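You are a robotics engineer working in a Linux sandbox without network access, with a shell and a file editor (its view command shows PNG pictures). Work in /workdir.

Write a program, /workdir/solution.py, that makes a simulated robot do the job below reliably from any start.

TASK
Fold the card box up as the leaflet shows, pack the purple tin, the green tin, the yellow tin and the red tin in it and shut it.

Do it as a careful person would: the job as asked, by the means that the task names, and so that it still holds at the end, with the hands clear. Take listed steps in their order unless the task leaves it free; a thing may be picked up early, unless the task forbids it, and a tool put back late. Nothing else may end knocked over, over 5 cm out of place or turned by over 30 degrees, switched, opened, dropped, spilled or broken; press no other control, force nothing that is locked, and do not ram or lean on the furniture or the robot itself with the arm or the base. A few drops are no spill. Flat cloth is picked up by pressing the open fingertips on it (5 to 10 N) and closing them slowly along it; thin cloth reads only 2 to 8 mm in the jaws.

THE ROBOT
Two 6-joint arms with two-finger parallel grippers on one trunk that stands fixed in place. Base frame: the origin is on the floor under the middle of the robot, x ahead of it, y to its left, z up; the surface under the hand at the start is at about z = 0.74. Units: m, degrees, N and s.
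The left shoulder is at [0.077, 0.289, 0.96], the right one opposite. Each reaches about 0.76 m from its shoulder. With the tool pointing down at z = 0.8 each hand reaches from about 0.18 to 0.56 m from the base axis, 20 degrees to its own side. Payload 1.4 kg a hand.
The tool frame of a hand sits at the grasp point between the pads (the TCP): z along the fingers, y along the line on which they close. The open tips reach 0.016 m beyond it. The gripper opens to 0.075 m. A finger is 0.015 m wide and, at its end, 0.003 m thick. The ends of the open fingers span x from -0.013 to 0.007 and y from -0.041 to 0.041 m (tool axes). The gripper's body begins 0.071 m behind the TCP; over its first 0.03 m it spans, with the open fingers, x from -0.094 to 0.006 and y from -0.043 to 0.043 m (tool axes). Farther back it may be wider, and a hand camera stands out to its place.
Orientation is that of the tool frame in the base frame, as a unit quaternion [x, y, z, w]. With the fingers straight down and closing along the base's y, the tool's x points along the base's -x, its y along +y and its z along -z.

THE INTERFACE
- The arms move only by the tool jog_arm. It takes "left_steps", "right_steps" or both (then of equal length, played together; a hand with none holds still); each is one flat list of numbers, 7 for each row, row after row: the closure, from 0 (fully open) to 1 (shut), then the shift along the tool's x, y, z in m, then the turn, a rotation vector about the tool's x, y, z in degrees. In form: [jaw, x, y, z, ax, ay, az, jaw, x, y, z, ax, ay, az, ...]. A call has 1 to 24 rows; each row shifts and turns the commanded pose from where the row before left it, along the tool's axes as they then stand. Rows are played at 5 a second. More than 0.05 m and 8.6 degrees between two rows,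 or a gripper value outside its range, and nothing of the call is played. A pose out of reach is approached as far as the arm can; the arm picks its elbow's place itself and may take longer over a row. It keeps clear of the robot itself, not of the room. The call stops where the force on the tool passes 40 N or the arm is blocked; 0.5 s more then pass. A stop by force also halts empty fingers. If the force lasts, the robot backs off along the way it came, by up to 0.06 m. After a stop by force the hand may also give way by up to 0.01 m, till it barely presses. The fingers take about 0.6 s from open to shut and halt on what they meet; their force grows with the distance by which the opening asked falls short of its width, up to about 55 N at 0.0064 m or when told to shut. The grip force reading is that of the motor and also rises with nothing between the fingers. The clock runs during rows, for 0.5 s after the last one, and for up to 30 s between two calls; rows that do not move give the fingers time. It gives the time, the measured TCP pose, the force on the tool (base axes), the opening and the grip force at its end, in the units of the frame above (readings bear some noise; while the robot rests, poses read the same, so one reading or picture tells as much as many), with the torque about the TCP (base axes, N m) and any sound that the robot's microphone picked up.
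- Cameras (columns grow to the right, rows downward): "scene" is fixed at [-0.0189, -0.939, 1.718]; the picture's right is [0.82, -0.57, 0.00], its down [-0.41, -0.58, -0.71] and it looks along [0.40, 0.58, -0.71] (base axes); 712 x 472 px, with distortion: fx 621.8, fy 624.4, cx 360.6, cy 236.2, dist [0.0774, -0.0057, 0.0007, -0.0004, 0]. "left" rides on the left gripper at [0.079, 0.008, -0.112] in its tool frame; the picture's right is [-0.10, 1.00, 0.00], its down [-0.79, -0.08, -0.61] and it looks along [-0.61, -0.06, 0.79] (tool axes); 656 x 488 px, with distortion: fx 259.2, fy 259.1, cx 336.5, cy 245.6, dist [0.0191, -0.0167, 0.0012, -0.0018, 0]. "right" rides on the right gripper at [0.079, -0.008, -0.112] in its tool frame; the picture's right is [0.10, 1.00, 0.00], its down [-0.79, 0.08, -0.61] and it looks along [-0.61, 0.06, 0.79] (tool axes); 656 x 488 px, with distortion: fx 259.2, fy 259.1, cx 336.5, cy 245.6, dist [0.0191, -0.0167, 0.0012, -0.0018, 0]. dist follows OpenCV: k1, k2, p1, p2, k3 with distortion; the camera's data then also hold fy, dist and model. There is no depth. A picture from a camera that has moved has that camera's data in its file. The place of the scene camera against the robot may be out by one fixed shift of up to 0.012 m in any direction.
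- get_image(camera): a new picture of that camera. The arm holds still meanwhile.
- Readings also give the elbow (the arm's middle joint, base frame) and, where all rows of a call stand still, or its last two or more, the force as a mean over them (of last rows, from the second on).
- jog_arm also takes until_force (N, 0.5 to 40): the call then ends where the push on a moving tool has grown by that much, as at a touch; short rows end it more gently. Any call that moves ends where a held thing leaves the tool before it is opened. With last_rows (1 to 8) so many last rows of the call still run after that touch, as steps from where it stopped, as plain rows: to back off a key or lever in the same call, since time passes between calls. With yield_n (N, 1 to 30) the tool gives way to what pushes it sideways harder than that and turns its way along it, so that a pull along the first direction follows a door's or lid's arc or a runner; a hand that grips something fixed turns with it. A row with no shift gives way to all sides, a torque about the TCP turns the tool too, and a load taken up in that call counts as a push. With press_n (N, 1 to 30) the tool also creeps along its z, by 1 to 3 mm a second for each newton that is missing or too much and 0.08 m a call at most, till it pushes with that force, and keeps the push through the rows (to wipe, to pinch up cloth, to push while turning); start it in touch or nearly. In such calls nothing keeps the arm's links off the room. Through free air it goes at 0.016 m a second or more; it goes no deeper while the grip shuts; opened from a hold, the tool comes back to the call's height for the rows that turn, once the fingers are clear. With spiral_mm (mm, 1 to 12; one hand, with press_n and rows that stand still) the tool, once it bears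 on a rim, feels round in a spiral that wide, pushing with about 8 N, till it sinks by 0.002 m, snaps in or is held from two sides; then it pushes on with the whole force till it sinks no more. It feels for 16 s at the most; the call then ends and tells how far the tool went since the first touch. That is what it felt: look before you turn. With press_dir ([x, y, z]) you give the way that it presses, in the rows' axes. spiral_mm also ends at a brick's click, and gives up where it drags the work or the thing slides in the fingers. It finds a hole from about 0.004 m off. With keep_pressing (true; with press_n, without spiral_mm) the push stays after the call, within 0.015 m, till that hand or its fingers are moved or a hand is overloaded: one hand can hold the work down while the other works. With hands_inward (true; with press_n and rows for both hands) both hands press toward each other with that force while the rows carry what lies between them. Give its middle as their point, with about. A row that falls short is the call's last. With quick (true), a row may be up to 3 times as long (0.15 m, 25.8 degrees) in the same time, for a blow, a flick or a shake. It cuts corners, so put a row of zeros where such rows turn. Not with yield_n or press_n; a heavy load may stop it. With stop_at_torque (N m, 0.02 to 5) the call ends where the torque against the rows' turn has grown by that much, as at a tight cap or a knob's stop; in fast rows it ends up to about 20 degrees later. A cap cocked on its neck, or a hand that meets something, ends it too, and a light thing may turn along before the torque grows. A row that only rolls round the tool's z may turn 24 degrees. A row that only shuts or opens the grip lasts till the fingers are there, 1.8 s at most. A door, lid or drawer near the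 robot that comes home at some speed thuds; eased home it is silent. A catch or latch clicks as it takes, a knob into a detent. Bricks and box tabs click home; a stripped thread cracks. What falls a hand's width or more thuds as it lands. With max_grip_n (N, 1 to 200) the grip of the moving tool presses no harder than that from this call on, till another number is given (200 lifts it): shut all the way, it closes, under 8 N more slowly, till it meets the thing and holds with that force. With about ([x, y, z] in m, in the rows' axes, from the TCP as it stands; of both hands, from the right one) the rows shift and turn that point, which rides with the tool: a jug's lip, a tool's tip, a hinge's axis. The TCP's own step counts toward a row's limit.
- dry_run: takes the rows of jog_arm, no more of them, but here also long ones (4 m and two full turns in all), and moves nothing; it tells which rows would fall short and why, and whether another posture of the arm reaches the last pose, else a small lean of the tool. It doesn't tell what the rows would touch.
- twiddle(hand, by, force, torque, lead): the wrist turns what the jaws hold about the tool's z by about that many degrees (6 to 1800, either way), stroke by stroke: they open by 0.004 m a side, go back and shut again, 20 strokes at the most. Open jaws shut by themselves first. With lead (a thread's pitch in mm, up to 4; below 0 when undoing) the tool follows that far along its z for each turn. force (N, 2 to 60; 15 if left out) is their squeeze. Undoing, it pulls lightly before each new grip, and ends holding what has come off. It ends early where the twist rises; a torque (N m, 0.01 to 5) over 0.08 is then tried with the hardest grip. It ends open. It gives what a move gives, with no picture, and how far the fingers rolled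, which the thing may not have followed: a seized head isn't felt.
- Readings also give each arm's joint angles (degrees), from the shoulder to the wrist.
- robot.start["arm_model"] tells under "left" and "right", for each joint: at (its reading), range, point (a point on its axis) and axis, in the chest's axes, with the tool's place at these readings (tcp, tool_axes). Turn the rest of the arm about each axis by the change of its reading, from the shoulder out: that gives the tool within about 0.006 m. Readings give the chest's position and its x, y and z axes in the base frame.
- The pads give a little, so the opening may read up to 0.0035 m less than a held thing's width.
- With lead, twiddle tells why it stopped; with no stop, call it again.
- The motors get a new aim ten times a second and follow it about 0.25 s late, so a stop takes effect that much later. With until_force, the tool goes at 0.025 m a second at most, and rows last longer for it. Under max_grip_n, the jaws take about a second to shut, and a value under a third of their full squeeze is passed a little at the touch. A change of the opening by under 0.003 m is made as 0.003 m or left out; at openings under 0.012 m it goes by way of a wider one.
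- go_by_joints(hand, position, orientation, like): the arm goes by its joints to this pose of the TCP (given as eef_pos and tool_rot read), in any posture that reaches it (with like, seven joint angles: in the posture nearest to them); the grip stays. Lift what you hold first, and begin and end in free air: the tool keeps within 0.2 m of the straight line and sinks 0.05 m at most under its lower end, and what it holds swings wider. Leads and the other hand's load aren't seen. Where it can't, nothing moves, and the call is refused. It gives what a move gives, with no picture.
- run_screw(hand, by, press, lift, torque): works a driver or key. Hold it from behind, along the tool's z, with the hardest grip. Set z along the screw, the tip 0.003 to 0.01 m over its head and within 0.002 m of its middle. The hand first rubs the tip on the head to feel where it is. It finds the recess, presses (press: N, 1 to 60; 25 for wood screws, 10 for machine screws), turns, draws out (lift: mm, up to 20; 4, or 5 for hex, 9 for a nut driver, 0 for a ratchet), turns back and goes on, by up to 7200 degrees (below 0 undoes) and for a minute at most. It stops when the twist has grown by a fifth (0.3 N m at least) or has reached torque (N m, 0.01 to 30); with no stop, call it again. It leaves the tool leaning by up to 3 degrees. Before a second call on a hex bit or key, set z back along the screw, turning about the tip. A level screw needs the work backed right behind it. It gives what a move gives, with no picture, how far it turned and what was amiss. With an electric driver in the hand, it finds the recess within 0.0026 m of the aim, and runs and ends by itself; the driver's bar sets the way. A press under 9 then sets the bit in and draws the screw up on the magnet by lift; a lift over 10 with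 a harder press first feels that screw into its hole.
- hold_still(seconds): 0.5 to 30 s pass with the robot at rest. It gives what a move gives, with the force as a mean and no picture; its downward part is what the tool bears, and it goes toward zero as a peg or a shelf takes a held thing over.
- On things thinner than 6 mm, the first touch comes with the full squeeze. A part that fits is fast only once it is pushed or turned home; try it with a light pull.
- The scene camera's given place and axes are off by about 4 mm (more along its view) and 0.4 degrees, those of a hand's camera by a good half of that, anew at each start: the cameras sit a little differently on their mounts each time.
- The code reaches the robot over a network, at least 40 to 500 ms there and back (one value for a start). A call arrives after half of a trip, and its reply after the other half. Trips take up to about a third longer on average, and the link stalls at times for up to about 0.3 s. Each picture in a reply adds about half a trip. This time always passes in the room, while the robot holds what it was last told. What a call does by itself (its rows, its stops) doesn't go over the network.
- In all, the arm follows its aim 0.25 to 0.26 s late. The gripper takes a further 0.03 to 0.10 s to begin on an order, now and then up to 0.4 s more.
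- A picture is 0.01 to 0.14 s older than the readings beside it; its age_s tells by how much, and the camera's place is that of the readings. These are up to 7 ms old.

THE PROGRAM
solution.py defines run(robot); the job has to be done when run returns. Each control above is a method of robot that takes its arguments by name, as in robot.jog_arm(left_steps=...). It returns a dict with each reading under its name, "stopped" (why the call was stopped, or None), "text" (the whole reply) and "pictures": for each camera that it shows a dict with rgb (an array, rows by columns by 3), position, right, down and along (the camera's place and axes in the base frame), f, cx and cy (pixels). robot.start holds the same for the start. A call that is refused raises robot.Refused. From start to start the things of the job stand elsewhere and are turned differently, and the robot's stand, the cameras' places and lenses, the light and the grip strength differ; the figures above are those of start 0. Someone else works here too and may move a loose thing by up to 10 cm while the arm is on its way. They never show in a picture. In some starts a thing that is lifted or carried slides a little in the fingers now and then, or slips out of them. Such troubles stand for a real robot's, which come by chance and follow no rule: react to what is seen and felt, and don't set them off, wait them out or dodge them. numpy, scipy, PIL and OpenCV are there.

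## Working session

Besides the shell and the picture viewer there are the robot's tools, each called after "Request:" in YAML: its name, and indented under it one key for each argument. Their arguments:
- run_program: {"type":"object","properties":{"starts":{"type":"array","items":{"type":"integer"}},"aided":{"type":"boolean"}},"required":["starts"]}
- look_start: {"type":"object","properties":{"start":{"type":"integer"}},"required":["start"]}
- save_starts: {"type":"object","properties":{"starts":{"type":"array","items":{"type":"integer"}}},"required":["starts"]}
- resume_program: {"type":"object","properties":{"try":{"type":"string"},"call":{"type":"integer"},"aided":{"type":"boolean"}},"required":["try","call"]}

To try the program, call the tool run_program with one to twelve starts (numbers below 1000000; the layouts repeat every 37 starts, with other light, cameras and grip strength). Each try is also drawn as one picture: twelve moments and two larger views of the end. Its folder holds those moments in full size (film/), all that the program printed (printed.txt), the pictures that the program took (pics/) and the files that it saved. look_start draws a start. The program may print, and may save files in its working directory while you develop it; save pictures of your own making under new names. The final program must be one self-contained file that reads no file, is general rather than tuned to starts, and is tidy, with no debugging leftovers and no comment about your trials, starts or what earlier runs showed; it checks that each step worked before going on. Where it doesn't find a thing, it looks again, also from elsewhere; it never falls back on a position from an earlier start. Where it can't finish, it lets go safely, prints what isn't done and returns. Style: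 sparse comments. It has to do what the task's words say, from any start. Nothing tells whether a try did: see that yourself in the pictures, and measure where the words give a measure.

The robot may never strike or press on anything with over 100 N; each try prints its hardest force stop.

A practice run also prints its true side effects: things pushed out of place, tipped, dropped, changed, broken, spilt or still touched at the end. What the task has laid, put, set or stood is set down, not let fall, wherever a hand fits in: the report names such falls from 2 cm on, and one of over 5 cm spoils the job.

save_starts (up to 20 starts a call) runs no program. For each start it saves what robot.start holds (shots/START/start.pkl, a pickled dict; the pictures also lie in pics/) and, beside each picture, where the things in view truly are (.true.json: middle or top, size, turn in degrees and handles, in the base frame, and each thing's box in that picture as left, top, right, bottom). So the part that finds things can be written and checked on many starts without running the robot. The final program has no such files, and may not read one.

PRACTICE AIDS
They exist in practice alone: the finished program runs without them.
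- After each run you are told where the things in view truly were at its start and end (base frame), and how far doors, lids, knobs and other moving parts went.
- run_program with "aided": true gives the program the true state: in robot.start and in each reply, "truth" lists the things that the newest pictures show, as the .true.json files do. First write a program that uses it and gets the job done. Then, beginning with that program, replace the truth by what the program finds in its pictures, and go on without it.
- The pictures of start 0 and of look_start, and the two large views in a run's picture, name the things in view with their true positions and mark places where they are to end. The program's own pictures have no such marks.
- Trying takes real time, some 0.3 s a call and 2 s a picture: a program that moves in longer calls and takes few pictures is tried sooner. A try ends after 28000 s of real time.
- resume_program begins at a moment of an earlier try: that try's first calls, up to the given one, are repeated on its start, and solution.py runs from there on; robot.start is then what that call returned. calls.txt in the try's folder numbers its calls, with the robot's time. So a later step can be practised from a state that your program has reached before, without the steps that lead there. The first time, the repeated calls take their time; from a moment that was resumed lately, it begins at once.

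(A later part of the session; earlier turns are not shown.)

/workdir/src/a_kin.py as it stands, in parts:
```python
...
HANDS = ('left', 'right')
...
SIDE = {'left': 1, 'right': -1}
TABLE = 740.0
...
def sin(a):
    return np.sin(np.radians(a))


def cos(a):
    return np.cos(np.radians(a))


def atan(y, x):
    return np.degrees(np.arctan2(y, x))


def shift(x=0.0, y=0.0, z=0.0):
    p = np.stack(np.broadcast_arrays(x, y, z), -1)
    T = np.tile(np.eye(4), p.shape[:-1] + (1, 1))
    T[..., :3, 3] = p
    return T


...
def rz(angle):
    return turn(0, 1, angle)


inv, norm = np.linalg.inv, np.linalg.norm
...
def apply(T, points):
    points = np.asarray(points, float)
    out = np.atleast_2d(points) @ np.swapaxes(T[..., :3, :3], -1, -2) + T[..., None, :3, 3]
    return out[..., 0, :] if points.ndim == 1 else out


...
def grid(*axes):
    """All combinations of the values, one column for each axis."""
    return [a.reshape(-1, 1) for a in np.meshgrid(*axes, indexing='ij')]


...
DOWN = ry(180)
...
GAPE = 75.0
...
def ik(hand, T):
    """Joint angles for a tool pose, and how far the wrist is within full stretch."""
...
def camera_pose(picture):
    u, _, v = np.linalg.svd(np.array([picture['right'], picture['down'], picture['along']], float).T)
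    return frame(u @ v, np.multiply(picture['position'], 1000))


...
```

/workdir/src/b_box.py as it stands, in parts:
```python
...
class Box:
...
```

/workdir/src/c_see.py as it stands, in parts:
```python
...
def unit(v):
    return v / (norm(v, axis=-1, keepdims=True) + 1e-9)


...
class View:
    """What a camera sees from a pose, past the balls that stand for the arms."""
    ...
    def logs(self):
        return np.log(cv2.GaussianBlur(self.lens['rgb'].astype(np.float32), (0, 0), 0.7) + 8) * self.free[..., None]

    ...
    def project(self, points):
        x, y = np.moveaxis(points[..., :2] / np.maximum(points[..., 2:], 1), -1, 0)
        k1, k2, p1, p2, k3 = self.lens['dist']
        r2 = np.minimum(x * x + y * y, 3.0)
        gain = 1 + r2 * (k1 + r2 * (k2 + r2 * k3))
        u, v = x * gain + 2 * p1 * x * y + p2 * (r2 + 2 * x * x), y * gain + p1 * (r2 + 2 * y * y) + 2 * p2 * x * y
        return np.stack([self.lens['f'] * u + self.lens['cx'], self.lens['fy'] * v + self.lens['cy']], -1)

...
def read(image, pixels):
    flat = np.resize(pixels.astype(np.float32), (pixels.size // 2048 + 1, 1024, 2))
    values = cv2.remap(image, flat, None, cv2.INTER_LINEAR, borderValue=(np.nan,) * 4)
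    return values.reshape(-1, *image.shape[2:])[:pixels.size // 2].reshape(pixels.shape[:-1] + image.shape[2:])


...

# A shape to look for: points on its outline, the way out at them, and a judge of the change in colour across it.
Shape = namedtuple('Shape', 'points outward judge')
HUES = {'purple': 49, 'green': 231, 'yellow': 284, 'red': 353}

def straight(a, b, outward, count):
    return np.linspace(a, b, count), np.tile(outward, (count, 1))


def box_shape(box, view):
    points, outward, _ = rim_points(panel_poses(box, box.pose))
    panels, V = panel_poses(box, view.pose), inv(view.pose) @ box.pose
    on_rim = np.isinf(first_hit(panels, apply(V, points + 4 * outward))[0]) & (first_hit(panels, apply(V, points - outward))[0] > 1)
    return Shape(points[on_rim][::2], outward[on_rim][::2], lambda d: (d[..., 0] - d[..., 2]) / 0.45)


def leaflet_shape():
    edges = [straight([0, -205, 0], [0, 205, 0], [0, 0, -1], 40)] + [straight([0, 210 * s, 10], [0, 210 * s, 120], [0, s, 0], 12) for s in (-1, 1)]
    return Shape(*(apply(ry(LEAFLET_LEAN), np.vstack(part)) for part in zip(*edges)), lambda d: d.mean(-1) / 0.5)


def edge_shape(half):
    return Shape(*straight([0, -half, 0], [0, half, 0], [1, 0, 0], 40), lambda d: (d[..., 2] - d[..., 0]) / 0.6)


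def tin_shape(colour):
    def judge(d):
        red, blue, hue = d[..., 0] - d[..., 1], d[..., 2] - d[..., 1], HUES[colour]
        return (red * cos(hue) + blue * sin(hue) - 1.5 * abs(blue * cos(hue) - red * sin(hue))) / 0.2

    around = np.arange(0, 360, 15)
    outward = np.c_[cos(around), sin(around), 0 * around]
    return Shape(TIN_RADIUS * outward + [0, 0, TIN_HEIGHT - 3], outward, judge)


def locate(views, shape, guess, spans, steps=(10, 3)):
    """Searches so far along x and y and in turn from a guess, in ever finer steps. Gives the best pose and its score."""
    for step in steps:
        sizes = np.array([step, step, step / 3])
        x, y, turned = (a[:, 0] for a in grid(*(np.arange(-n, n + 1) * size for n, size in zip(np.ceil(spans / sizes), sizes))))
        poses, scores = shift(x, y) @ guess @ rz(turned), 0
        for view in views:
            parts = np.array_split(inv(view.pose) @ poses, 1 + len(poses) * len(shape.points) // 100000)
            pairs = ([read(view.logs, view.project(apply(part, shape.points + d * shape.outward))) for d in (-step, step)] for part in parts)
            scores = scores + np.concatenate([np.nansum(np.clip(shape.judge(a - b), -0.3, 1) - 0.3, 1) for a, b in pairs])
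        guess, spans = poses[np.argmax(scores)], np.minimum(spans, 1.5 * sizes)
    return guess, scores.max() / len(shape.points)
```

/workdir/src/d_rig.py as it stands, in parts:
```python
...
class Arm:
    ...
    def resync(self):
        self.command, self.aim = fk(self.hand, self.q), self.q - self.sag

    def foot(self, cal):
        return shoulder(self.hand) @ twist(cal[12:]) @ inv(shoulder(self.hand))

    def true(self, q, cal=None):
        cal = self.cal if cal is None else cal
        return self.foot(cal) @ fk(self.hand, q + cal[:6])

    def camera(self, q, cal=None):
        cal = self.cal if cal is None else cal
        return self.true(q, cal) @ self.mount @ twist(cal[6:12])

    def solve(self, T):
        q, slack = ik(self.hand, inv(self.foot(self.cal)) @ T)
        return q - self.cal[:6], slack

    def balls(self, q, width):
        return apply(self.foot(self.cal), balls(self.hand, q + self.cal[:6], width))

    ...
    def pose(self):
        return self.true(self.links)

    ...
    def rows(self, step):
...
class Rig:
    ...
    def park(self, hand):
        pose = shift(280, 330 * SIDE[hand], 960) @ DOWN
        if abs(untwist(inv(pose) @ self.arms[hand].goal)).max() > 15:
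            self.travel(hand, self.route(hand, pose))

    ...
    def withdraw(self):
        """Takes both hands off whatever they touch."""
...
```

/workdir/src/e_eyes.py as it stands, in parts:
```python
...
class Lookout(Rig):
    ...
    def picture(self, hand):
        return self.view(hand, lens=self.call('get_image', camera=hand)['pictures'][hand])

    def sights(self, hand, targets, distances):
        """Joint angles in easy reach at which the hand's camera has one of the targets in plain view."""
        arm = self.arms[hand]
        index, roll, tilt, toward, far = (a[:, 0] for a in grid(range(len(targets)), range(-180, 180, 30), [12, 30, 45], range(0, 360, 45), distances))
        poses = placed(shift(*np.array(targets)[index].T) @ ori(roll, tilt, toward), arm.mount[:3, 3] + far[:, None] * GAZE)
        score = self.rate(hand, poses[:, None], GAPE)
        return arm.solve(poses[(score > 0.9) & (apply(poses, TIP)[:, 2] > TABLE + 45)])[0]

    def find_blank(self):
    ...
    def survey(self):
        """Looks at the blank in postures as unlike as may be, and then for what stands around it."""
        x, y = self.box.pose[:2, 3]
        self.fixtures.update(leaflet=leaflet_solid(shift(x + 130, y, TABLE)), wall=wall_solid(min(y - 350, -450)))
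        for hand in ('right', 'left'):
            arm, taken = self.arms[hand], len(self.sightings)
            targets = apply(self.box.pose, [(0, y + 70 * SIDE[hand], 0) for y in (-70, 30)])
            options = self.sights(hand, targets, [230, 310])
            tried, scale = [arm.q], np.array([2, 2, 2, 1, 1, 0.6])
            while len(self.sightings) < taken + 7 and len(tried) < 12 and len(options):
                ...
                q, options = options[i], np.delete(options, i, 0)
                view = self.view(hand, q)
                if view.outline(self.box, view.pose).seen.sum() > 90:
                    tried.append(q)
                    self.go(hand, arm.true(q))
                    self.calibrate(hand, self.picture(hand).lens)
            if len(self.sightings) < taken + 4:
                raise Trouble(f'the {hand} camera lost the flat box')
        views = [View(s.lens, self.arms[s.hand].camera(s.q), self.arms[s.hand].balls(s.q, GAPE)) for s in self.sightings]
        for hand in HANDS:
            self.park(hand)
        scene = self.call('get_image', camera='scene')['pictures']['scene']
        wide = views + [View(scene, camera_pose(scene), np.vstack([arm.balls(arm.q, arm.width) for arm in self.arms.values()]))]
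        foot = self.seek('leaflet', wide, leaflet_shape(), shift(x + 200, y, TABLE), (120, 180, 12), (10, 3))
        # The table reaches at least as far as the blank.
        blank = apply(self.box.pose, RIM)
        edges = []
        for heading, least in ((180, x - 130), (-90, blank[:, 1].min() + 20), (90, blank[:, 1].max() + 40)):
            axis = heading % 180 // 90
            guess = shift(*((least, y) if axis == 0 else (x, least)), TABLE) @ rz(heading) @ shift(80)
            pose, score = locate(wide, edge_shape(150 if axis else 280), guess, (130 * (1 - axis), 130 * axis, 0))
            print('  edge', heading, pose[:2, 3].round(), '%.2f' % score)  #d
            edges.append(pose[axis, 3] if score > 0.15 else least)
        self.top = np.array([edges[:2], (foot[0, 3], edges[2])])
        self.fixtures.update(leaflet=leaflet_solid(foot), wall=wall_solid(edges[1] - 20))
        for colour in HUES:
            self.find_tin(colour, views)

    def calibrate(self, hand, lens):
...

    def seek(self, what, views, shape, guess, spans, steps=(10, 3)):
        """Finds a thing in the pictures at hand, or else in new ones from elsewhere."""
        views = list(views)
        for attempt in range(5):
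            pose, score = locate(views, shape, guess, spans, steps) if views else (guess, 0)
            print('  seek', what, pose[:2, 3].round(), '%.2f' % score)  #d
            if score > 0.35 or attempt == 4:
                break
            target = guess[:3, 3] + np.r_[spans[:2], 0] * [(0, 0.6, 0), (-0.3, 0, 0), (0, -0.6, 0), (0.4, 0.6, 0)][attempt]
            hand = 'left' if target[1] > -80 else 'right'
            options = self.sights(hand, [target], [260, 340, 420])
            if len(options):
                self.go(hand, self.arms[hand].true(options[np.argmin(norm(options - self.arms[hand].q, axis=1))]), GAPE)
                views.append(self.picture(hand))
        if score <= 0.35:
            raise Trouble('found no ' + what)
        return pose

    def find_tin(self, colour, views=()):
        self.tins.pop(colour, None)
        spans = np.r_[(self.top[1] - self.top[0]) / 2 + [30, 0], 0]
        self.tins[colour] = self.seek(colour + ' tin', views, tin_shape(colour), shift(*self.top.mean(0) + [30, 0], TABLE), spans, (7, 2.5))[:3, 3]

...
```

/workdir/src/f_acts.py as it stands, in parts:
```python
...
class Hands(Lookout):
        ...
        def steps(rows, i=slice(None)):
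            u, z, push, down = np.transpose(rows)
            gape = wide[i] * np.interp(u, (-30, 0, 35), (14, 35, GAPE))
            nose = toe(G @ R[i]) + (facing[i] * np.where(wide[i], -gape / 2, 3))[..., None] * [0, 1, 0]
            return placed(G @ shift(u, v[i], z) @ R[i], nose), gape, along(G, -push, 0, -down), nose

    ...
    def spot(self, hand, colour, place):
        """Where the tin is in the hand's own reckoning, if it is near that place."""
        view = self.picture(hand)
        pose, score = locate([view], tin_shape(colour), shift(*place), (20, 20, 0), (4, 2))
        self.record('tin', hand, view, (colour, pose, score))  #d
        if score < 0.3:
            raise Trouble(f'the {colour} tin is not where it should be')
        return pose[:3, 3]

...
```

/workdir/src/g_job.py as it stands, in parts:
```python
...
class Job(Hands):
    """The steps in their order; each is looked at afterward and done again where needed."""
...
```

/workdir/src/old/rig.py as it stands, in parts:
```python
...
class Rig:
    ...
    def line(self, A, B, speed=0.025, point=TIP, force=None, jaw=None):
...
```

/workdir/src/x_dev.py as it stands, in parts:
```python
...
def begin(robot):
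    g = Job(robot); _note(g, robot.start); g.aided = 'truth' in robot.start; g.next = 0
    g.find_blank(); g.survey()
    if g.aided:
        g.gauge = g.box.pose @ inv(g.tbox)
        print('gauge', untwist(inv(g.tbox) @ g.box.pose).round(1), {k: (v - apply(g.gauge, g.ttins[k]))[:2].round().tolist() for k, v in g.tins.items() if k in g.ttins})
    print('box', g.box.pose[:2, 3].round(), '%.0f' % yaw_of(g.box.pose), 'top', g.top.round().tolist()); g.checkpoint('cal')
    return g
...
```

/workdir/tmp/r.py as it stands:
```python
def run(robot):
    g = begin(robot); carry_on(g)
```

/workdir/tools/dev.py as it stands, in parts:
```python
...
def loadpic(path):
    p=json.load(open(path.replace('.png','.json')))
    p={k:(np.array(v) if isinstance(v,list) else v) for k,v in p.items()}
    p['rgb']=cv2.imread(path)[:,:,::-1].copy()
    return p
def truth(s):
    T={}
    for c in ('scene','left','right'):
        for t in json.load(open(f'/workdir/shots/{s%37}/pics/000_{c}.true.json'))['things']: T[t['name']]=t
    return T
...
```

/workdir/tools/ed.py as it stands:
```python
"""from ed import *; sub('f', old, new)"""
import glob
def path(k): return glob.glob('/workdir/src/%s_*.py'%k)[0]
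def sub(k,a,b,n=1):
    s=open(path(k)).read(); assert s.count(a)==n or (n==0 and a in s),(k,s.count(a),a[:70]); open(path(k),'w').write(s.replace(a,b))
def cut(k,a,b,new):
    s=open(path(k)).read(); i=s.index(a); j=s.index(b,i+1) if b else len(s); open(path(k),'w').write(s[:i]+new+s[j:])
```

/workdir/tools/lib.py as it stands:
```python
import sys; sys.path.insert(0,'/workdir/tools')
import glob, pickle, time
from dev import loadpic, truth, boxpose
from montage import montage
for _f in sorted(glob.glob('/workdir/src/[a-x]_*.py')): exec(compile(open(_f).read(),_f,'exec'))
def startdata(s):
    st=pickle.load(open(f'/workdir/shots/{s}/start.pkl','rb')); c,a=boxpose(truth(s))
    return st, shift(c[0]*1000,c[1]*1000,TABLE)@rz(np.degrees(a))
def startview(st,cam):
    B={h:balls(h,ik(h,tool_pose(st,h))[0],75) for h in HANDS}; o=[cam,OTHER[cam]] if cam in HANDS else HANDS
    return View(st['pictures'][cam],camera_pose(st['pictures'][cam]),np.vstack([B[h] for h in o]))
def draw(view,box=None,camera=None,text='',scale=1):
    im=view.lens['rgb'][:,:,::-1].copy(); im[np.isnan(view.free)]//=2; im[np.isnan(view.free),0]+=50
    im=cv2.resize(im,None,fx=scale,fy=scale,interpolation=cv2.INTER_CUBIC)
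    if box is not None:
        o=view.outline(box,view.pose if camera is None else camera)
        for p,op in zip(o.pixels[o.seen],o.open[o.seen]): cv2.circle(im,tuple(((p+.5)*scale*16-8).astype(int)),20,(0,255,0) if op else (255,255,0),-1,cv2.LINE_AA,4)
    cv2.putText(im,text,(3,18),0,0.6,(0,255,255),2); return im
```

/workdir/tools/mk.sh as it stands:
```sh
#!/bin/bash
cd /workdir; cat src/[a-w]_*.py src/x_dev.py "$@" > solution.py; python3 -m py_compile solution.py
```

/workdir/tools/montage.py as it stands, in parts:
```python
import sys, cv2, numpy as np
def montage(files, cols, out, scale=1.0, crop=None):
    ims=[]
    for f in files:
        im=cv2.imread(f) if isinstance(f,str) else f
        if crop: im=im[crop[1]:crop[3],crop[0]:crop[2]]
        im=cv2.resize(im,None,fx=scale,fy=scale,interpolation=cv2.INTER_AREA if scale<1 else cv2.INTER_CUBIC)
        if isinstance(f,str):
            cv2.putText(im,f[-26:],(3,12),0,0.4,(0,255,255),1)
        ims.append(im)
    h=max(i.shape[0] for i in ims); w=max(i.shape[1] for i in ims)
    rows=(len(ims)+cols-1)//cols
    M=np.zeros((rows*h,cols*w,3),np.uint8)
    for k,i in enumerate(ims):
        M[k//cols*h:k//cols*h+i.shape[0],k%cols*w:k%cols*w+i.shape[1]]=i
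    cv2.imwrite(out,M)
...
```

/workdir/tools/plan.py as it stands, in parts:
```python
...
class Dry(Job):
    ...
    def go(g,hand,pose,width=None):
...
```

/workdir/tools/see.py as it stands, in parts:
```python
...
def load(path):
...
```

View /workdir/tmp/m.png

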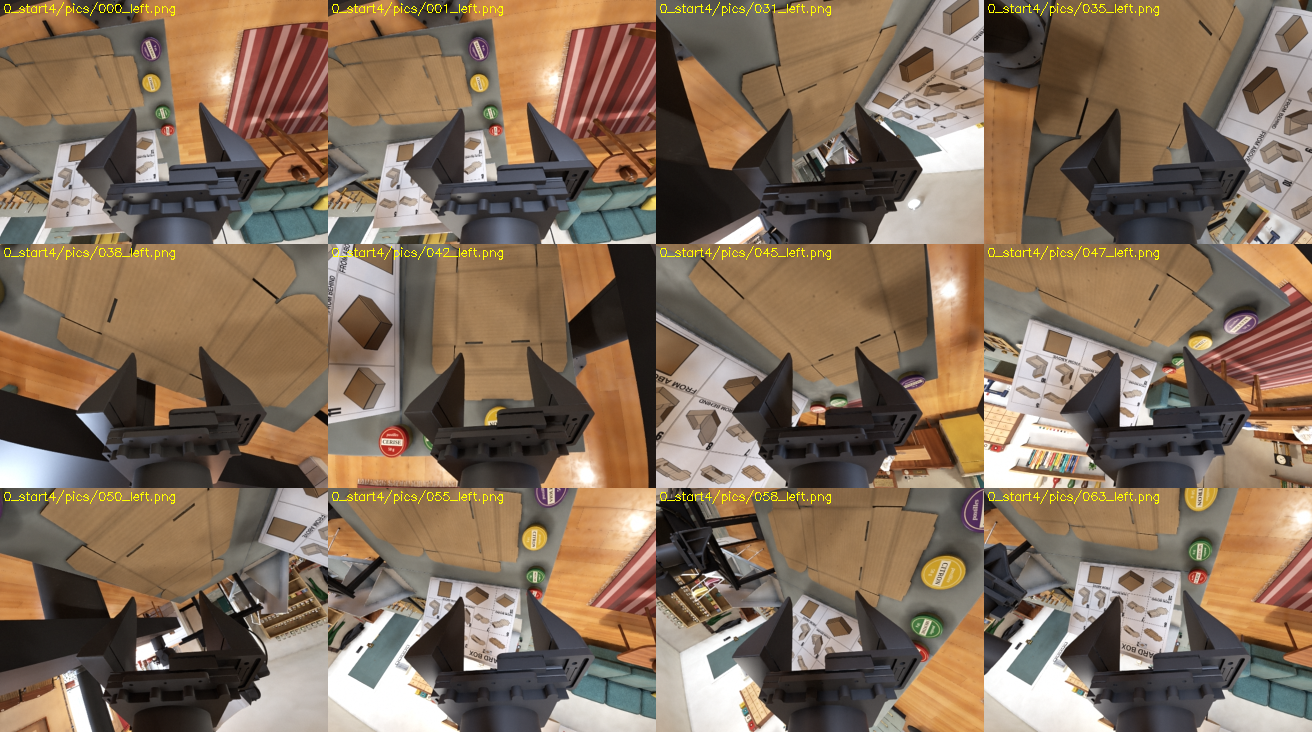

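```bash
cd /workdir/tools; python3 - <<'EOF'
from ed import *
cut('c','def locate(',None,'''def locate(views, shape, guess, spans, steps=(10, 3)):
    """Searches so far along x and y and in turn from a guess, in ever finer steps. Gives the best pose and its score."""
    for step in steps:
        sizes = np.array([step, step, step / 3])
        x, y, turned = (a[:, 0] for a in grid(*(np.arange(-n, n + 1) * size for n, size in zip(np.ceil(spans / sizes), sizes))))
        poses, scores = shift(x, y) @ guess @ rz(turned), []
        for view in views:
            parts = np.array_split(inv(view.pose) @ poses, 1 + len(poses) * len(shape.points) // 100000)
            pairs = ([read(view.logs, view.project(apply(part, shape.points + d * shape.outward))) for d in (-step, step)] for part in parts)
            scores.append(np.concatenate([np.nansum(np.clip(shape.judge(a - b), -0.3, 1) - 0.3, 1) for a, b in pairs]))
        scores = norm(np.maximum(scores, 0), axis=0) + 0.01 * np.sum(scores, 0)
        guess, spans = poses[np.argmax(scores)], np.minimum(spans, 1.5 * sizes)
    return guess, scores.max() / len(shape.points)
''')
sub('e','''        views = [View(s.lens, self.arms[s.hand].camera(s.q), self.arms[s.hand].balls(s.q, GAPE)) for s in self.sightings]
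        for hand in HANDS:
            self.park(hand)
''','''
    def look_around(self):
        """Finds the leaflet, the table's edges and the tins."""
        x, y = self.box.pose[:2, 3]
        views = [View(s.lens, self.arms[s.hand].camera(s.q), self.arms[s.hand].balls(s.q, GAPE)) for s in self.sightings]
        for hand in HANDS:
            self.park(hand)
''')
sub('e',", and then for what stands around it","")
sub('e',"/ 2 + [30, 0], 0]","/ 2 + [30, 60], 0]")
sub('x',"g.find_blank(); g.survey()","g.find_blank(); g.survey(); g.look_around()")
EOF
cd ..; cat > tools/surv.py <<'EOF'
"""Replays the survey of runs: python3 tools/surv.py RUN..."""
exec(open('/workdir/tools/lib.py').read())
import re
ROOM=pickle.load(open('/workdir/tmp/leaflets.pkl','rb'))
for run in sys.argv[1:]:
    s=int(run.split('start')[1])%37; st,B=startdata(s); fs=sorted(glob.glob('/workdir/runs/%s/pics/*.png'%run)); pics=[(f.split('_')[-1][:-4],loadpic(f)) for f in fs[:24]]
    st=dict(st,pictures=dict(pics[:3])); g=Job(type('R',(),{'start':st})); g.box=Box(B); g.places=[B]; out=[]
    print=lambda *a,**k:None
    for h,p in [p for p in pics[3:] if p[0]!='scene'][:16]:
        a=g.arms[h]; a.q=ik(h,camera_pose(p)@inv(a.mount))[0]; a.resync(); g.calibrate(h,p)
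    for h,a in g.arms.items(): a.q=a.solve(shift(280,330*SIDE[h],960)@DOWN)[0]; a.resync()
    sc=[p for h,p in pics if h=='scene'][:2][-1]; g.call=lambda *a,**k:{'pictures':{'scene':sc}}; g.sights=lambda *a:[]
    print=lambda *a,**k:out.append(' '.join(map(str,a[1:])))
    try: g.look_around()
    except Trouble as t: out.append(str(t))
    G=g.box.pose@inv(B); T=truth(s)
    builtins.print(run,ROOM[s][1],'; '.join(out),[(g.tins[c]-apply(G,np.array(T[c+' tin']['centre'])*1000))[:2].round().tolist() for c in g.tins])
EOF
export OMP_NUM_THREADS=1; python3 tools/surv.py 070_start14 070_start31 070_start4; tail -n +12 tmp/plan_all.txt
```

```text
070_start14 [np.float64(266.0), np.float64(274.0), np.float64(-473.0)] leaflet [ 635. -104.] 0.97; 180 [261. -71.] 0.55; -90 [ 411. -479.] 0.43; 90 [411. 265.] 0.64; purple tin [331. 215.] 0.67; green tin [436. 168.] 0.42; yellow tin [508. 147.] 0.40; red tin [602. 207.] 0.48 [[0.0, -1.0], [-0.0, 0.0], [-13.0, -28.0], [-6.0, 3.0]]
070_start31 [np.float64(217.0), np.float64(222.0), np.float64(-522.0)] leaflet [ 602. -124.] 1.10; 180 [ 213. -127.] 0.40; -90 [ 399. -507.] 0.11; 90 [399. 232.] 0.33; purple tin [274. 189.] 0.67; green tin [365. 163.] 0.53; yellow tin [284.  69.] 1.51; red tin [499. 161.] 0.40 [[-1.0, 1.0], [-4.0, -0.0], [1.0, -1.0], [-3.0, -15.0]]
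070_start4 [np.float64(219.0), np.float64(320.0), np.float64(-423.0)] leaflet [578.   5.] 1.04; 180 [214.  18.] 0.25; -90 [ 355. -430.] 0.23; 90 [355. 313.] 0.50; purple tin [279. 271.] 0.72; green tin [477. 268.] 0.44; yellow tin [360. 212.] 0.58; red tin [563. 271.] 0.61 [[-0.0, -0.0], [-4.0, 2.0], [-7.0, -40.0], [-5.0, -1.0]]
30 422 -243  11 lf160 | ->370,-200,-15 pT:0.3 ->400,-224,5 ->400,-104,-5 YT:0.2 ->400,28,-5 RT:0.3
33 469 -107  10 lf223 | ->390,-68,0 ->400,-116,-5 ->420,28,10 ->400,28,-5 GT:0.3
34 316 -121   4 lf223 | ->390,-80,0 ->370,-104,-15 ->380,28,-5 ->390,-8,0
```

```bash
cd /workdir; cat > tmp/t.py <<'EOF'
exec(open('/workdir/tools/lib.py').read())
import json
im=np.full((700,700,3),255,np.uint8); rows={}
def dot(c,col): cv2.circle(im,(int(250+c[0]*250),int(200-c[1]*250)),2,col,-1)
COL=dict(zip(HUES,((160,0,160),(0,160,0),(0,200,220),(0,0,220))))
for s in range(37):
    st,B=startdata(s); T=truth(s)
    for cam in ('left','scene'):
        v=startview(st,cam)
        def chroma(P):
            l=read(v.logs,v.project(apply(inv(v.pose),P))); l=l[np.isfinite(l[:,0])]
            return l[:,[0,2]]-l[:,1:2]
        c=chroma(apply(B,np.array([(x,y,3) for x in(-60,0,60) for y in (-200,-60,0,60,120)])))
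        if len(c): dot(np.median(c,0),(0,80,160)); rows.setdefault('card',[]).append(np.median(c,0))
        c=chroma(apply(B,np.array([(x,y,0) for x in(-110,110) for y in (170,190,-160,-320)])))
        if len(c): dot(np.median(c,0),(120,120,120)); rows.setdefault('table',[]).append(np.median(c,0))
        for k in HUES:
            p=np.array(T[k+' tin']['centre'])*1000; p,_=locate([v],tin_shape(k),shift(p[0],p[1],TABLE),(16,16,0),(4,2)); a=np.arange(0,360,15)
            c=chroma(p[:3,3]+np.c_[24.5*cos(a),24.5*sin(a),17+0*a])
            if len(c)>18: dot(np.median(c,0),COL[k]); rows.setdefault(k,[]).append(np.median(c,0))
cv2.line(im,(250,0),(250,700),(0,0,0)); cv2.line(im,(0,200),(700,200),(0,0,0)); cv2.imwrite('tmp/m.png',im)
for k,r in rows.items(): builtins.print(k,len(r),np.median(r,0).round(2),np.std(r,0).round(2))
EOF
OMP_NUM_THREADS=1 python3 tmp/t.py
```

```text
card 74 [ 0.27 -0.36] [0.03 0.03]
table 74 [ 0.06 -0.1 ] [0.05 0.05]
purple 52 [0.35 0.25] [0.07 0.08]
green 55 [-0.21 -0.46] [0.07 0.08]
yellow 49 [ 0.24 -0.81] [0.04 0.14]
red 49 [ 0.73 -0.19] [0.18 0.05]
```

View /workdir/tmp/m.png

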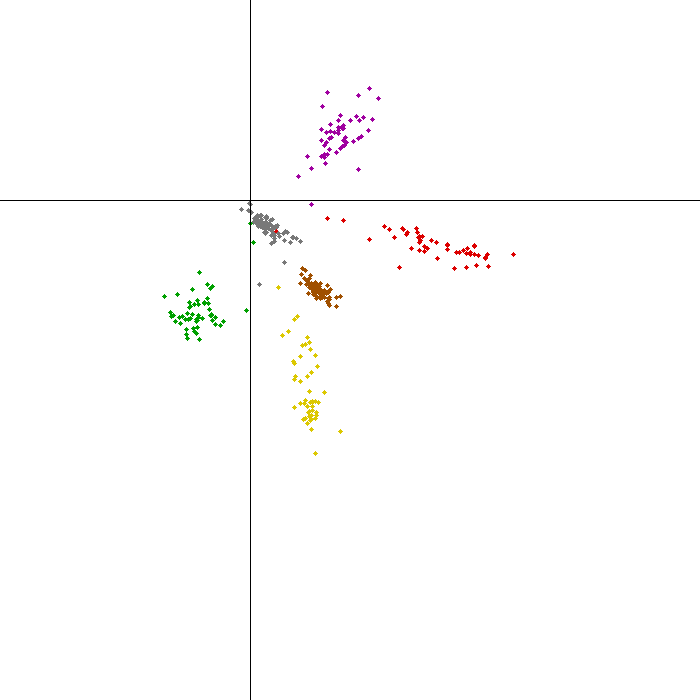

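```bash
cd /workdir/tools; python3 - <<'EOF'
from ed import *
cut('c','# A shape to look for','def straight','''# A shape to look for: points on its outline, the way out at them, and a tone that is higher inside than outside.
Shape = namedtuple('Shape', 'points outward tone')
# Each tin's hue, how far it may be off, and the least saturation.
HUES = {'purple': (46, 38, 0.12), 'green': (237, 32, 0.12), 'yellow': (283, 19, 0.35), 'red': (351, 24, 0.25)}


''')
cut('c','    def judge(d):','    around =','''    def tone(logs):
        hue, leeway, least = HUES[colour]
        red, blue = logs[..., 0] - logs[..., 1] - 0.04, logs[..., 2] - logs[..., 1] + 0.07
        off = abs((atan(blue, red) - hue + 180) % 360 - 180)
        return np.clip(np.minimum((leeway - off) / 7, (np.hypot(red, blue) - least) / 0.2), 0, 1)

''')
sub('c',"outward, judge)","outward, tone)")
sub('c',"shape.judge(a - b)","shape.tone(a) - shape.tone(b)")
sub('c',"lambda d: (d[..., 0] - d[..., 2])","lambda logs: (logs[..., 0] - logs[..., 2])")
sub('c',"lambda d: (d[..., 2] - d[..., 0])","lambda logs: (logs[..., 2] - logs[..., 0])")
sub('c',"lambda d: d.mean(-1)","lambda logs: logs.mean(-1)")
EOF
cd ..; export OMP_NUM_THREADS=1; python3 tools/surv.py 070_start14 070_start31 070_start4 | sed 's/.*purple tin/purple/'; cat > tmp/t.py <<'EOF'
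exec(open('/workdir/tools/lib.py').read())
for s in range(0,37):
    st,B=startdata(s); T=truth(s); V=[startview(st,c) for c in ('left','right','scene')]; o=[]
    for k in HUES:
        p=np.array(T[k+' tin']['centre'])*1000; q,sc=locate(V,tin_shape(k),shift(B[0,3]+50,B[1,3],TABLE),(230,440,0),(7,2.5)); e=norm(q[:2,3]-p[:2])
        if e>20 or sc<0.35: o.append('%s %.0f %.2f'%(k,e,sc))
    if o: builtins.print(s,*o,end=' | ')
EOF
time python3 tmp/t.py
```

```text
purple [331. 215.] 0.75; green tin [436. 166.] 0.48; yellow tin [511. 162.] 0.14; yellow tin [511. 162.] 0.14; yellow tin [511. 162.] 0.14; yellow tin [511. 162.] 0.14; yellow tin [511. 162.] 0.14; found no yellow tin [[0.0, -1.0], [-0.0, -2.0]]
purple [275. 188.] 0.55; green tin [368. 160.] 0.50; yellow tin [281.  72.] 0.90; red tin [498. 174.] 0.33; red tin [498. 174.] 0.33; red tin [498. 174.] 0.33; red tin [498. 174.] 0.33; red tin [498. 174.] 0.33; found no red tin [[-0.0, 0.0], [-1.0, -3.0], [-2.0, 2.0]]
purple [279. 273.] 0.69; green tin [484. 266.] 0.28; green tin [484. 266.] 0.28; green tin [484. 266.] 0.28; green tin [484. 266.] 0.28; green tin [484. 266.] 0.28; found no green tin [[-0.0, 2.0]]
0 green 22 0.39 yellow 26 0.32 red 33 0.50 | 1 purple 20 0.33 red 24 0.37 | 2 red 3 0.16 | 3 purple 20 0.34 yellow 10 0.32 red 3 0.28 | 4 green 9 0.32 red 12 0.32 | 5 purple 22 0.31 red 25 0.20 | 6 purple 4 0.33 green 8 0.32 yellow 5 0.29 red 2 0.29 | 7 purple 21 0.58 green 5 0.30 yellow 4 0.31 red 7 0.34 | 8 purple 18 0.31 yellow 9 0.33 red 8 0.33 | 9 yellow 6 0.32 red 12 0.28 | 10 green 4 0.31 yellow 18 0.32 red 17 0.27 | 12 green 7 0.35 red 12 0.34 | 13 green 10 0.32 yellow 16 0.18 red 235 0.06 | 14 yellow 12 0.19 | 15 red 10 0.30 | 16 yellow 7 0.31 red 11 0.31 | 17 purple 30 0.27 green 29 0.29 yellow 17 0.32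 red 18 0.29 | 18 yellow 7 0.30 red 6 0.35 | 19 yellow 11 0.28 red 7 0.24 | 20 purple 19 0.32 | 21 purple 25 0.53 yellow 8 0.32 red 2 0.34 | 22 purple 29 0.27 green 11 0.19 yellow 27 0.30 red 11 0.25 | 23 purple 17 0.32 green 32 0.25 yellow 21 0.10 red 31 0.19 | 24 yellow 34 0.27 red 12 0.16 | 25 yellow 18 0.31 | 26 purple 67 0.58 green 54 0.40 yellow 45 0.24 red 9 0.32 | 27 yellow 15 0.33 red 9 0.34 | 28 purple 8 0.27 yellow 23 0.38 red 30 0.53 | 29 red 10 0.26 | 30 purple 24 0.63 yellow 34 0.39 red 26 0.57 | 31 green 4 0.26 yellow 20 0.32 red 35 0.48 | 32 red 11 0.33 | 33 green 10 0.29 yellow 30 0.31 red 21 0.32 | 35 yellow 10 0.31 red 9 0.31 | 36 purple 29 0.52 | 
real	0m39.601s
user	0m36.119s
sys	0m0.140s
```

```bash
cd /workdir/tools; python3 - <<'EOF'
from ed import *
sub('c','''        return np.clip(np.minimum((leeway - off) / 7, (np.hypot(red, blue) - least) / 0.2), 0, 1)
''','''        likeness = np.clip(np.minimum((leeway - off) / 7, (np.hypot(red, blue) - least) / 0.15), 0, 1)
        return cv2.morphologyEx(np.nan_to_num(likeness), cv2.MORPH_CLOSE, np.ones((5, 5), np.uint8)) + 0 * likeness
''')
sub('c','''    for step in steps:
        sizes''','''    tones = [shape.tone(view.logs) for view in views]
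    for step in steps:
        sizes''')
sub('c',"        for view in views:\n            parts","        for view, tone in zip(views, tones):\n            parts")
sub('c',"read(view.logs, view.project","read(tone, view.project")
sub('c',"shape.tone(a) - shape.tone(b)","a - b")
sub('e',"score > 0.35 or","score > 0.15 or"); sub('e',"score <= 0.35","score <= 0.15"); sub('e',"(7, 2.5))","(7, 3))")
sub('f',"if score < 0.3:","if score < 0.15:")
EOF
cd ..; export OMP_NUM_THREADS=1; python3 tools/surv.py 070_start14 070_start31 070_start4 | sed 's/.*purple tin/purple/'; sed -i 's/e>20 or sc<0.35/e>45 or sc<0.25/; s/(7,2.5)/(7,3)/' tmp/t.py; time python3 tmp/t.py
```

```text
purple [331. 215.] 1.00; green tin [436. 166.] 0.60; yellow tin [516. 162.] 0.23; red tin [601. 205.] 0.42 [[0.0, -1.0], [-0.0, -2.0], [-5.0, -13.0], [-7.0, 2.0]]
purple [274. 188.] 0.75; green tin [368. 160.] 0.58; yellow tin [281.  72.] 0.92; red tin [498. 174.] 0.40 [[-1.0, 0.0], [-1.0, -3.0], [-2.0, 2.0], [-4.0, -2.0]]
purple [279. 270.] 0.74; green tin [485. 266.] 0.29; yellow tin [366. 252.] 0.64; red tin [563. 264.] 0.44 [[-0.0, -1.0], [4.0, 0.0], [-2.0, 0.0], [-5.0, -8.0]]
5 red 25 0.22 | 13 yellow 16 0.19 red 236 0.05 | 14 yellow 11 0.19 | 19 red 4 0.25 | 22 green 10 0.18 red 11 0.24 | 23 yellow 22 0.09 red 30 0.19 | 24 red 15 0.21 | 26 purple 64 0.69 | 
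real	0m27.881s
user	0m25.878s
sys	0m0.123s
```

```bash
cd /workdir/tools; python3 - <<'EOF'
from ed import *
cut('e',"            target = guess[:3, 3] + np.r_","        if score <= 0.15",'''            views += self.glance(guess[:3, 3] + np.r_[spans[:2], 0] * [(0, 0.7, 0), (-0.3, 0, 0), (0, -0.6, 0), (0.4, 0.6, 0)][attempt])
''')
sub('e','''    def seek(self''','''    def glance(self, target):
        """A picture of a place from as steep above as may be, if there is one to be had."""
        hand = 'left' if target[1] > -80 else 'right'
        arm, options = self.arms[hand], self.sights(hand, [target], [260, 330])
        if len(options) == 0:
            return []
        steepness = -unit(target - arm.camera(options)[:, :3, 3])[:, 2]
        self.go(hand, arm.true(options[np.argmax(steepness - norm(options - arm.q, axis=1) / 1000)]), GAPE)
        return [self.picture(hand)]

    def seek(self''')
sub('e','''        for colour in HUES:
            self.find_tin(colour, views)''','''        views += self.glance(np.array([foot[0, 3] - 130, edges[2] - 70, TABLE]))
        for colour in HUES:
            self.find_tin(colour, views)''')
sub('x',"""    except Trouble as t:
        print('NOT DONE', g.doing, t); g.withdraw()""","""    except Trouble as t:
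        print('NOT DONE', g.doing, t); g.withdraw()
    except Exception:
        import traceback; print('CRASH'); [print(l) for l in traceback.format_exc().splitlines()[-9:] if l.strip(' ~^')]""")
EOF
cd ..; tools/mk.sh tmp/r.py; cat > tmp/t.py <<'EOF'
exec(open('/workdir/tools/plan.py').read().split("if __name__")[0])
g=Dry(14); g.picture=lambda h:g.view(h); v=g.glance(np.array([500,200,740.]))[0]; print(v.pose.round(2))
EOF
OMP_NUM_THREADS=1 python3 tmp/t.py
```

```text
[[ 9.9000e-01 -1.6000e-01  6.0000e-02  4.6218e+02]
 [-1.1000e-01 -8.7000e-01 -4.9000e-01  2.2328e+02]
 [ 1.3000e-01  4.7000e-01 -8.7000e-01  9.9618e+02]
 [ 0.0000e+00  0.0000e+00  0.0000e+00  1.0000e+00]]
```

Request:
run_program:
  starts: [14,31]
  aided: true

```text
start 14: the program ran to its end; ended at 811 s after 359 calls; force stops 0; side effects: none; picture: runs/071_start14/film.png
truly, at the start (base frame, m): card box middle [0.42, -0.063, 0.741], turned 176.0 degrees; purple tin middle [0.335, 0.222, 0.75], turned -83.0 degrees; card box inside top [0.42, -0.065, 0.743], turned 176.0 degrees; green tin middle [0.441, 0.176, 0.75], turned -104.0 degrees; yellow tin middle [0.526, 0.184, 0.75], turned -70.0 degrees; red tin middle [0.612, 0.214, 0.75], turned 82.0 degrees; card box right side middle [0.308, -0.056, 0.741], turned to 0.0 degrees (shut 90.0, open 0.0); card box right back ear middle [0.301, -0.168, 0.741], turned to 0.0 degrees (shut 90.0, open 0.0); card box right front ear middle [0.315, 0.056, 0.741], turned to -0.0 degrees (shut 90.0, open 0.0); card box inner wall middle [0.431, 0.106, 0.741], turned to -0.0 degrees (shut 90.0, open 0.0); card box back wall middle [0.413, -0.175, 0.741], turned to -0.0 degrees (shut 90.0, open 0.0); card box right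 lid wing middle [0.304, -0.279, 0.741], turned to 0.0 degrees (shut 90.0, open 0.0); card box front wall middle [0.427, 0.049, 0.741], turned to -0.0 degrees (shut 90.0, open 0.0); card box wall top middle [0.429, 0.078, 0.741], turned to -0.0 degrees (shut 90.0, open 0.0); card box lid middle [0.406, -0.282, 0.741], turned to 0.0 degrees (shut 90.0, open 0.0); card box left side middle [0.532, -0.07, 0.741], turned to 0.0 degrees (shut 90.0, open 0.0)
truly, at the end (base frame, m): card box middle [0.381, -0.098, 0.742], turned -176.0 degrees; purple tin middle [0.335, 0.222, 0.75], turned -83.0 degrees; card box inside top [0.381, -0.1, 0.743], turned -176.0 degrees; green tin middle [0.441, 0.176, 0.75], turned -104.0 degrees; yellow tin middle [0.526, 0.184, 0.75], turned -70.0 degrees; red tin middle [0.612, 0.214, 0.75], turned 82.0 degrees; card box left side middle [0.472, -0.092, 0.767], turned to 79.8 degrees (shut 90.0, open 0.0); card box left front ear middle [0.439, 0.0, 0.771], turned to 67.2 degrees (shut 90.0, open 0.0); card box right front ear middle [0.312, -0.013, 0.772], turned to 78.3 degrees (shut 90.0, open 0.0); card box left back ear middle [0.482, -0.203, 0.766], turned to -6.7 degrees (shut 90.0, open 0.0); card box right side middle [0.289, -0.104, 0.767], turned to 78.8 degrees (shut 90.0, open 0.0); card box front wall middle [0.373, 0.014, 0.742], turned to 0.6 degrees (shut 90.0, open 0.0); card box wall top middle [0.371, 0.043, 0.742], turned to -0.5 degrees (shut 90.0, open 0.0); card box inner wall middle [0.37, 0.068, 0.753], turned to 26.8 degrees (shut 90.0, open 0.0); card box back wall middle [0.388, -0.21, 0.742], turned to -0.0 degrees (shut 90.0, open 0.0); card box right back ear middle [0.297, -0.216, 0.766], turned to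 -0.4 degrees (shut 90.0, open 0.0)
truly, parts that move: card box right side turns from 90 (shut) to 0 (open) degrees: 0 at the start, 0 to 138.9 on the way, 78.8 at the end; card box right back ear turns from 90 (shut) to 0 (open) degrees: 0 at the start, -8.8 to 0.1 on the way, -0.4 at the end; card box right front ear turns from 90 (shut) to 0 (open) degrees: -0 at the start, -8.9 to 148 on the way, 78.3 at the end; card box inner wall turns from 90 (shut) to 0 (open) degrees: -0 at the start, -0 to 48.7 on the way, 26.8 at the end; card box back wall turns from 90 (shut) to 0 (open) degrees: -0 at the start, -0 to 0.4 on the way, -0 at the end; card box right lid wing turns from 90 (shut) to 0 (open) degrees: 0 at the start, 0 to 0 on the way, 0 at the end; card box front wall turns from 90 (shut) to 0 (open) degrees: -0 at the start, -0.1 to 0.7 on the way, 0.6 at the end; card box wall top turns from 90 (shut) to 0 (open) degrees: -0 at the start, -2 to 14.1 on the way, -0.5 at the end
fold the front wall: the right hand felt nothing under it
NOT DONE fold the front wall could not make out the box

start 31: the program ran to its end; ended at 804 s after 418 calls; force stops 1, the hardest at 40 N; side effects: none; picture: runs/071_start31/film.png
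truly, at the start (base frame, m): card box middle [0.394, -0.138, 0.741], turned 168.0 degrees; purple tin middle [0.28, 0.181, 0.75], turned 63.0 degrees; card box inside top [0.394, -0.14, 0.743], turned 168.0 degrees; green tin middle [0.373, 0.153, 0.75], turned -109.0 degrees; yellow tin middle [0.284, 0.063, 0.75], turned 9.0 degrees; red tin middle [0.506, 0.162, 0.75], turned -29.0 degrees; card box right side middle [0.285, -0.115, 0.741], turned to 0.0 degrees (shut 90.0, open 0.0); card box right back ear middle [0.261, -0.224, 0.741], turned to 0.0 degrees (shut 90.0, open 0.0); card box right front ear middle [0.309, -0.005, 0.741], turned to -0.0 degrees (shut 90.0, open 0.0); card box back wall middle [0.371, -0.248, 0.741], turned to -0.0 degrees (shut 90.0, open 0.0); card box front wall middle [0.418, -0.028, 0.741], turned to -0.0 degrees (shut 90.0, open 0.0); card box wall top middle [0.424, 0.0, 0.741], turned to -0.0 degrees (shut 90.0, open 0.0); card box inner wall middle [0.43, 0.028, 0.741], turned to -0.0 degrees (shut 90.0, open 0.0); card box left side middle [0.504, -0.162, 0.741], turned to 0.0 degrees (shut 90.0, open 0.0); card box right lid wing middle [0.248, -0.335, 0.741], turned to 0.0 degrees (shut 90.0, open 0.0); card box left back ear middle [0.48, -0.271, 0.741], turned to 0.0 degrees (shut 90.0, open 0.0)
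truly, at the end (base frame, m): card box middle [0.397, -0.112, 0.742], turned 171.0 degrees; purple tin middle [0.28, 0.181, 0.75], turned 63.0 degrees; card box inside top [0.396, -0.114, 0.743], turned 171.0 degrees; green tin middle [0.442, 0.158, 0.75], turned -110.0 degrees; yellow tin middle [0.284, 0.063, 0.75], turned 9.0 degrees; red tin middle [0.506, 0.162, 0.75], turned -29.0 degrees; card box right front ear middle [0.35, -0.014, 0.772], turned to 78.2 degrees (shut 90.0, open 0.0); card box right side middle [0.307, -0.097, 0.767], turned to 80.2 degrees (shut 90.0, open 0.0); card box front wall middle [0.415, -0.001, 0.742], turned to -0.0 degrees (shut 90.0, open 0.0); card box wall top middle [0.42, 0.027, 0.742], turned to 0.6 degrees (shut 90.0, open 0.0); card box inner wall middle [0.424, 0.055, 0.742], turned to -0.5 degrees (shut 90.0, open 0.0); card box left front ear middle [0.509, -0.017, 0.766], turned to -9.6 degrees (shut 90.0, open 0.0); card box right back ear middle [0.28, -0.204, 0.765], turned to -18.7 degrees (shut 90.0, open 0.0); card box left side middle [0.486, -0.127, 0.767], turned to 81.5 degrees (shut 90.0, open 0.0); card box back wall middle [0.378, -0.223, 0.742], turned to 0.0 degrees (shut 90.0, open 0.0); card box left back ear middle [0.473, -0.237, 0.766], turned to -11.9 degrees (shut 90.0, open 0.0)
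truly, parts that move: card box right side turns from 90 (shut) to 0 (open) degrees: 0 at the start, 0 to 150.4 on the way, 80.2 at the end; card box right back ear turns from 90 (shut) to 0 (open) degrees: 0 at the start, -41.1 to 0.1 on the way, -18.7 at the end; card box right front ear turns from 90 (shut) to 0 (open) degrees: -0 at the start, -41.2 to 148.6 on the way, 78.2 at the end; card box back wall turns from 90 (shut) to 0 (open) degrees: -0 at the start, -0.5 to 0.1 on the way, 0 at the end; card box front wall turns from 90 (shut) to 0 (open) degrees: -0 at the start, -0.1 to -0 on the way, -0 at the end; card box wall top turns from 90 (shut) to 0 (open) degrees: -0 at the start, -0 to 13 on the way, 0.6 at the end; card box inner wall turns from 90 (shut) to 0 (open) degrees: -0 at the start, -0.6 to 13.5 on the way, -0.5 at the end; card box left side turns from 90 (shut) to 0 (open) degrees: 0 at the start, 0 to 148.1 on the way, 81.5 at the end
STOP right stopped in row 6 (left hand): the force on the tool passed its limit at 40 N (the readings are from after the stop) (forearm on the other arm); the co
fold the far side: the right arm was stopped
fold the far side: the right hand is held up
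fold the far front ear: the left hand is held up
NOT DONE fold the front wall it did not work out
```

```bash
cd /workdir; cat > tools/lg.sh <<'EOF'
#!/bin/bash
# tools/lg.sh RUN [from-pattern] [lines]
grep -v "^  cal \|^  seek\|^  edge\|checkpoint\|^  land" /workdir/runs/$1/log.txt | sed -n "/${2:-.}/,\$p" | head -${3:-60} | sed 's/  */ /g; s/\[ /[/g; s/\. / /g; s/\.\]/]/g' | cut -c1-${4:-150}
EOF
chmod +x tools/lg.sh; tools/lg.sh 071_start14 "== fold the far side" 120 | grep "over\|inspect\|==\| u \|lag\|arrange\|the " | grep -v plan
```

```text
== fold the far side
 u -21.8 [72 72 71 71 70 69 67 66] d(-1 2 -0.1) fs=48
 inspect #65 right 95/100 42/44 fix [2.9 1.7 1.1] d(-3 0 -0.2) fs=23/21
== fold the far side
 lag right 0 [6 1 7] [-9 -1 0]
 lag right 2 [6 2 6] [-5 1 3]
 lag right 4 [1 2 7] [-7 1 3]
 lag right 14 [-4 -2 -8] [-3 6 -12]
 lag right 16 [-3 -1 -7] [-3 6 -12]
 over d(-4 0 0.2) fs=144 fbe=-20 ffe=-20
 inspect #93 left 92/118 25/33 fix [-2.6 2.7 0.3] d(-1 -2 0.2) fs=79/81 ffe=0/-7 fbe=0/-7
== fold the near side
 u -17.2 [64 64 64 63 62 62 61 60] d(-4 -1 0.2) ns=44 fbe=-7 ffe=-7
 inspect #116 right 152/164 41/43 fix [-8.6 -3.9 -0.2] d(1 2 0.1) ns=18/19 fs=77/81 ffe=0/-7 fbe=0/-7
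== fold the near side
 lag right 0 [-7 -4 0] [5 1 3]
 lag right 2 [-6 -5 1] [3 -1 5]
 lag right 8 [8 3 1] [8 -0 -3]
 lag right 10 [6 5 3] [8 1 -2]
 lag right 14 [4 5 -2] [6 1 -22]
 lag right 16 [3 5 -6] [9 2 -29]
 lag right 18 [3 5 -6] [11 4 -26]
 over d(3 2 3.7) ns=139 nbe=-9 nfe=-9 fs=81 fbe=-7 ffe=-7
 inspect #145 right 150/162 71/76 fix [6.2 -1.6 -0.3] d(-2 0 0.3) ns=78/78 fs=77/81 ffe=0/-7 fbe=0/-7
== fold the near front ear
 over d(-1 -2 0.1) ns=82 nfe=148 fs=81 fbe=-7
 inspect #171 left 95/116 19/23 fix [0.1 -2.7 0.1] d(-1 0 0.3) nfe=81/80 fbe=0/-7
== fold the far front ear
 over d(-2 -2 0.8) fbe=-7 ffe=149
 inspect #200 left 153/178 19/23 fix [-1.8 -3.3 -0.8] d(-1 0 0.4) ffe=88/80
== fold the front wall
 u -10.5 [70 66 66 65 65 64] d(0 1 0.1) nfe=94 inner=16 top=14 ffe=80
 inspect #220 left 166/218 29/32 fix [0.1 2.4 -0.5] d(1 1 0.7) front=-0/-0 top=2/0 inner=1/0 ffe=86/80
== fold the front wall
 u -9.3 [67 65 64 64 64 60] d(-1 2 -0.1) nfe=90 inner=17 top=12 ffe=80
 inspect #241 left 112/153 28/28 fix [1.9 5.8 1 ] d(-2 -3 0.1) front=-1/-0 top=2/1 inner=2/2 ffe=84/80
== fold the front wall
 u -8.2 [70 64 64 64 64 63] d(0 1 0.2) nfe=91 inner=17 top=13 ffe=80
 inspect #262 left 125/166 32/33 fix [3.5 5.2 0.2] d(-2 -4 0.6) front=-0/-0 top=2/1 inner=2/3
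== fold the front wall
 u -10.8 [67 67 66 66 65 65] d(-0 3 0.0) nfe=98 inner=20 top=14
 inspect #282 left 121/166 28/31 fix [2.4 6.9 0.1] d(-2 -4 0.3) front=-1/-0 top=3/0 inner=3/5
== fold the front wall
 arrange -1.12 -> -0.03 ('right', 'near side', array([380., -104]), 0)
 inspect #292 right 184/190 fix [4.9 3.6 -0.1] d(-0 1 0.1) fbe=0/-7
 lag left 4 [-1 -10 1] [4 -14 -9]
 lag left 6 [-7 -13 5] [-3 -12 -2]
 lag left 8 [-7 1 -6] [-2 -9 -6]
 lag left 10 [7 15 -10] [1 0 3]
 lag left 12 [5 6 -5] [-1 -0 2]
 lag left 38 [-8 1 -3] [-3 1 -1]
 lag left 40 [-16 -0 -11] [-6 -2 -4]
fold the front wall: the right hand felt nothing under it
 inspect right no fit
 inspect #351 left 55/148 15/82 fix [-0.5 -2.7 1.1] d(-8 -1 3.3) front=89/1 top=95/-0 inner=89/27 ns=89/79 nfe=90/78 fs=88/80 ffe=90/67
 inspect #353 right 31/105 5/68 fix [0.9 -3.4 0.7] d(-9 0 -0.2) front=86/1 top=95/-0 inner=89/27 ns=90/79 nfe=90/78 fs=91/80 ffe=90/67 fbe=0/-7
 inspect #355 right 65/175 22/84 fix [-3 -3.8 0.2] d(-8 0 1.9) front=99/1 top=95/-0 inner=89/27 ns=91/79 nfe=90/78 fs=88/80 ffe=90/67 fbe=0/-7
NOT DONE fold the front wall could not make out the box
```

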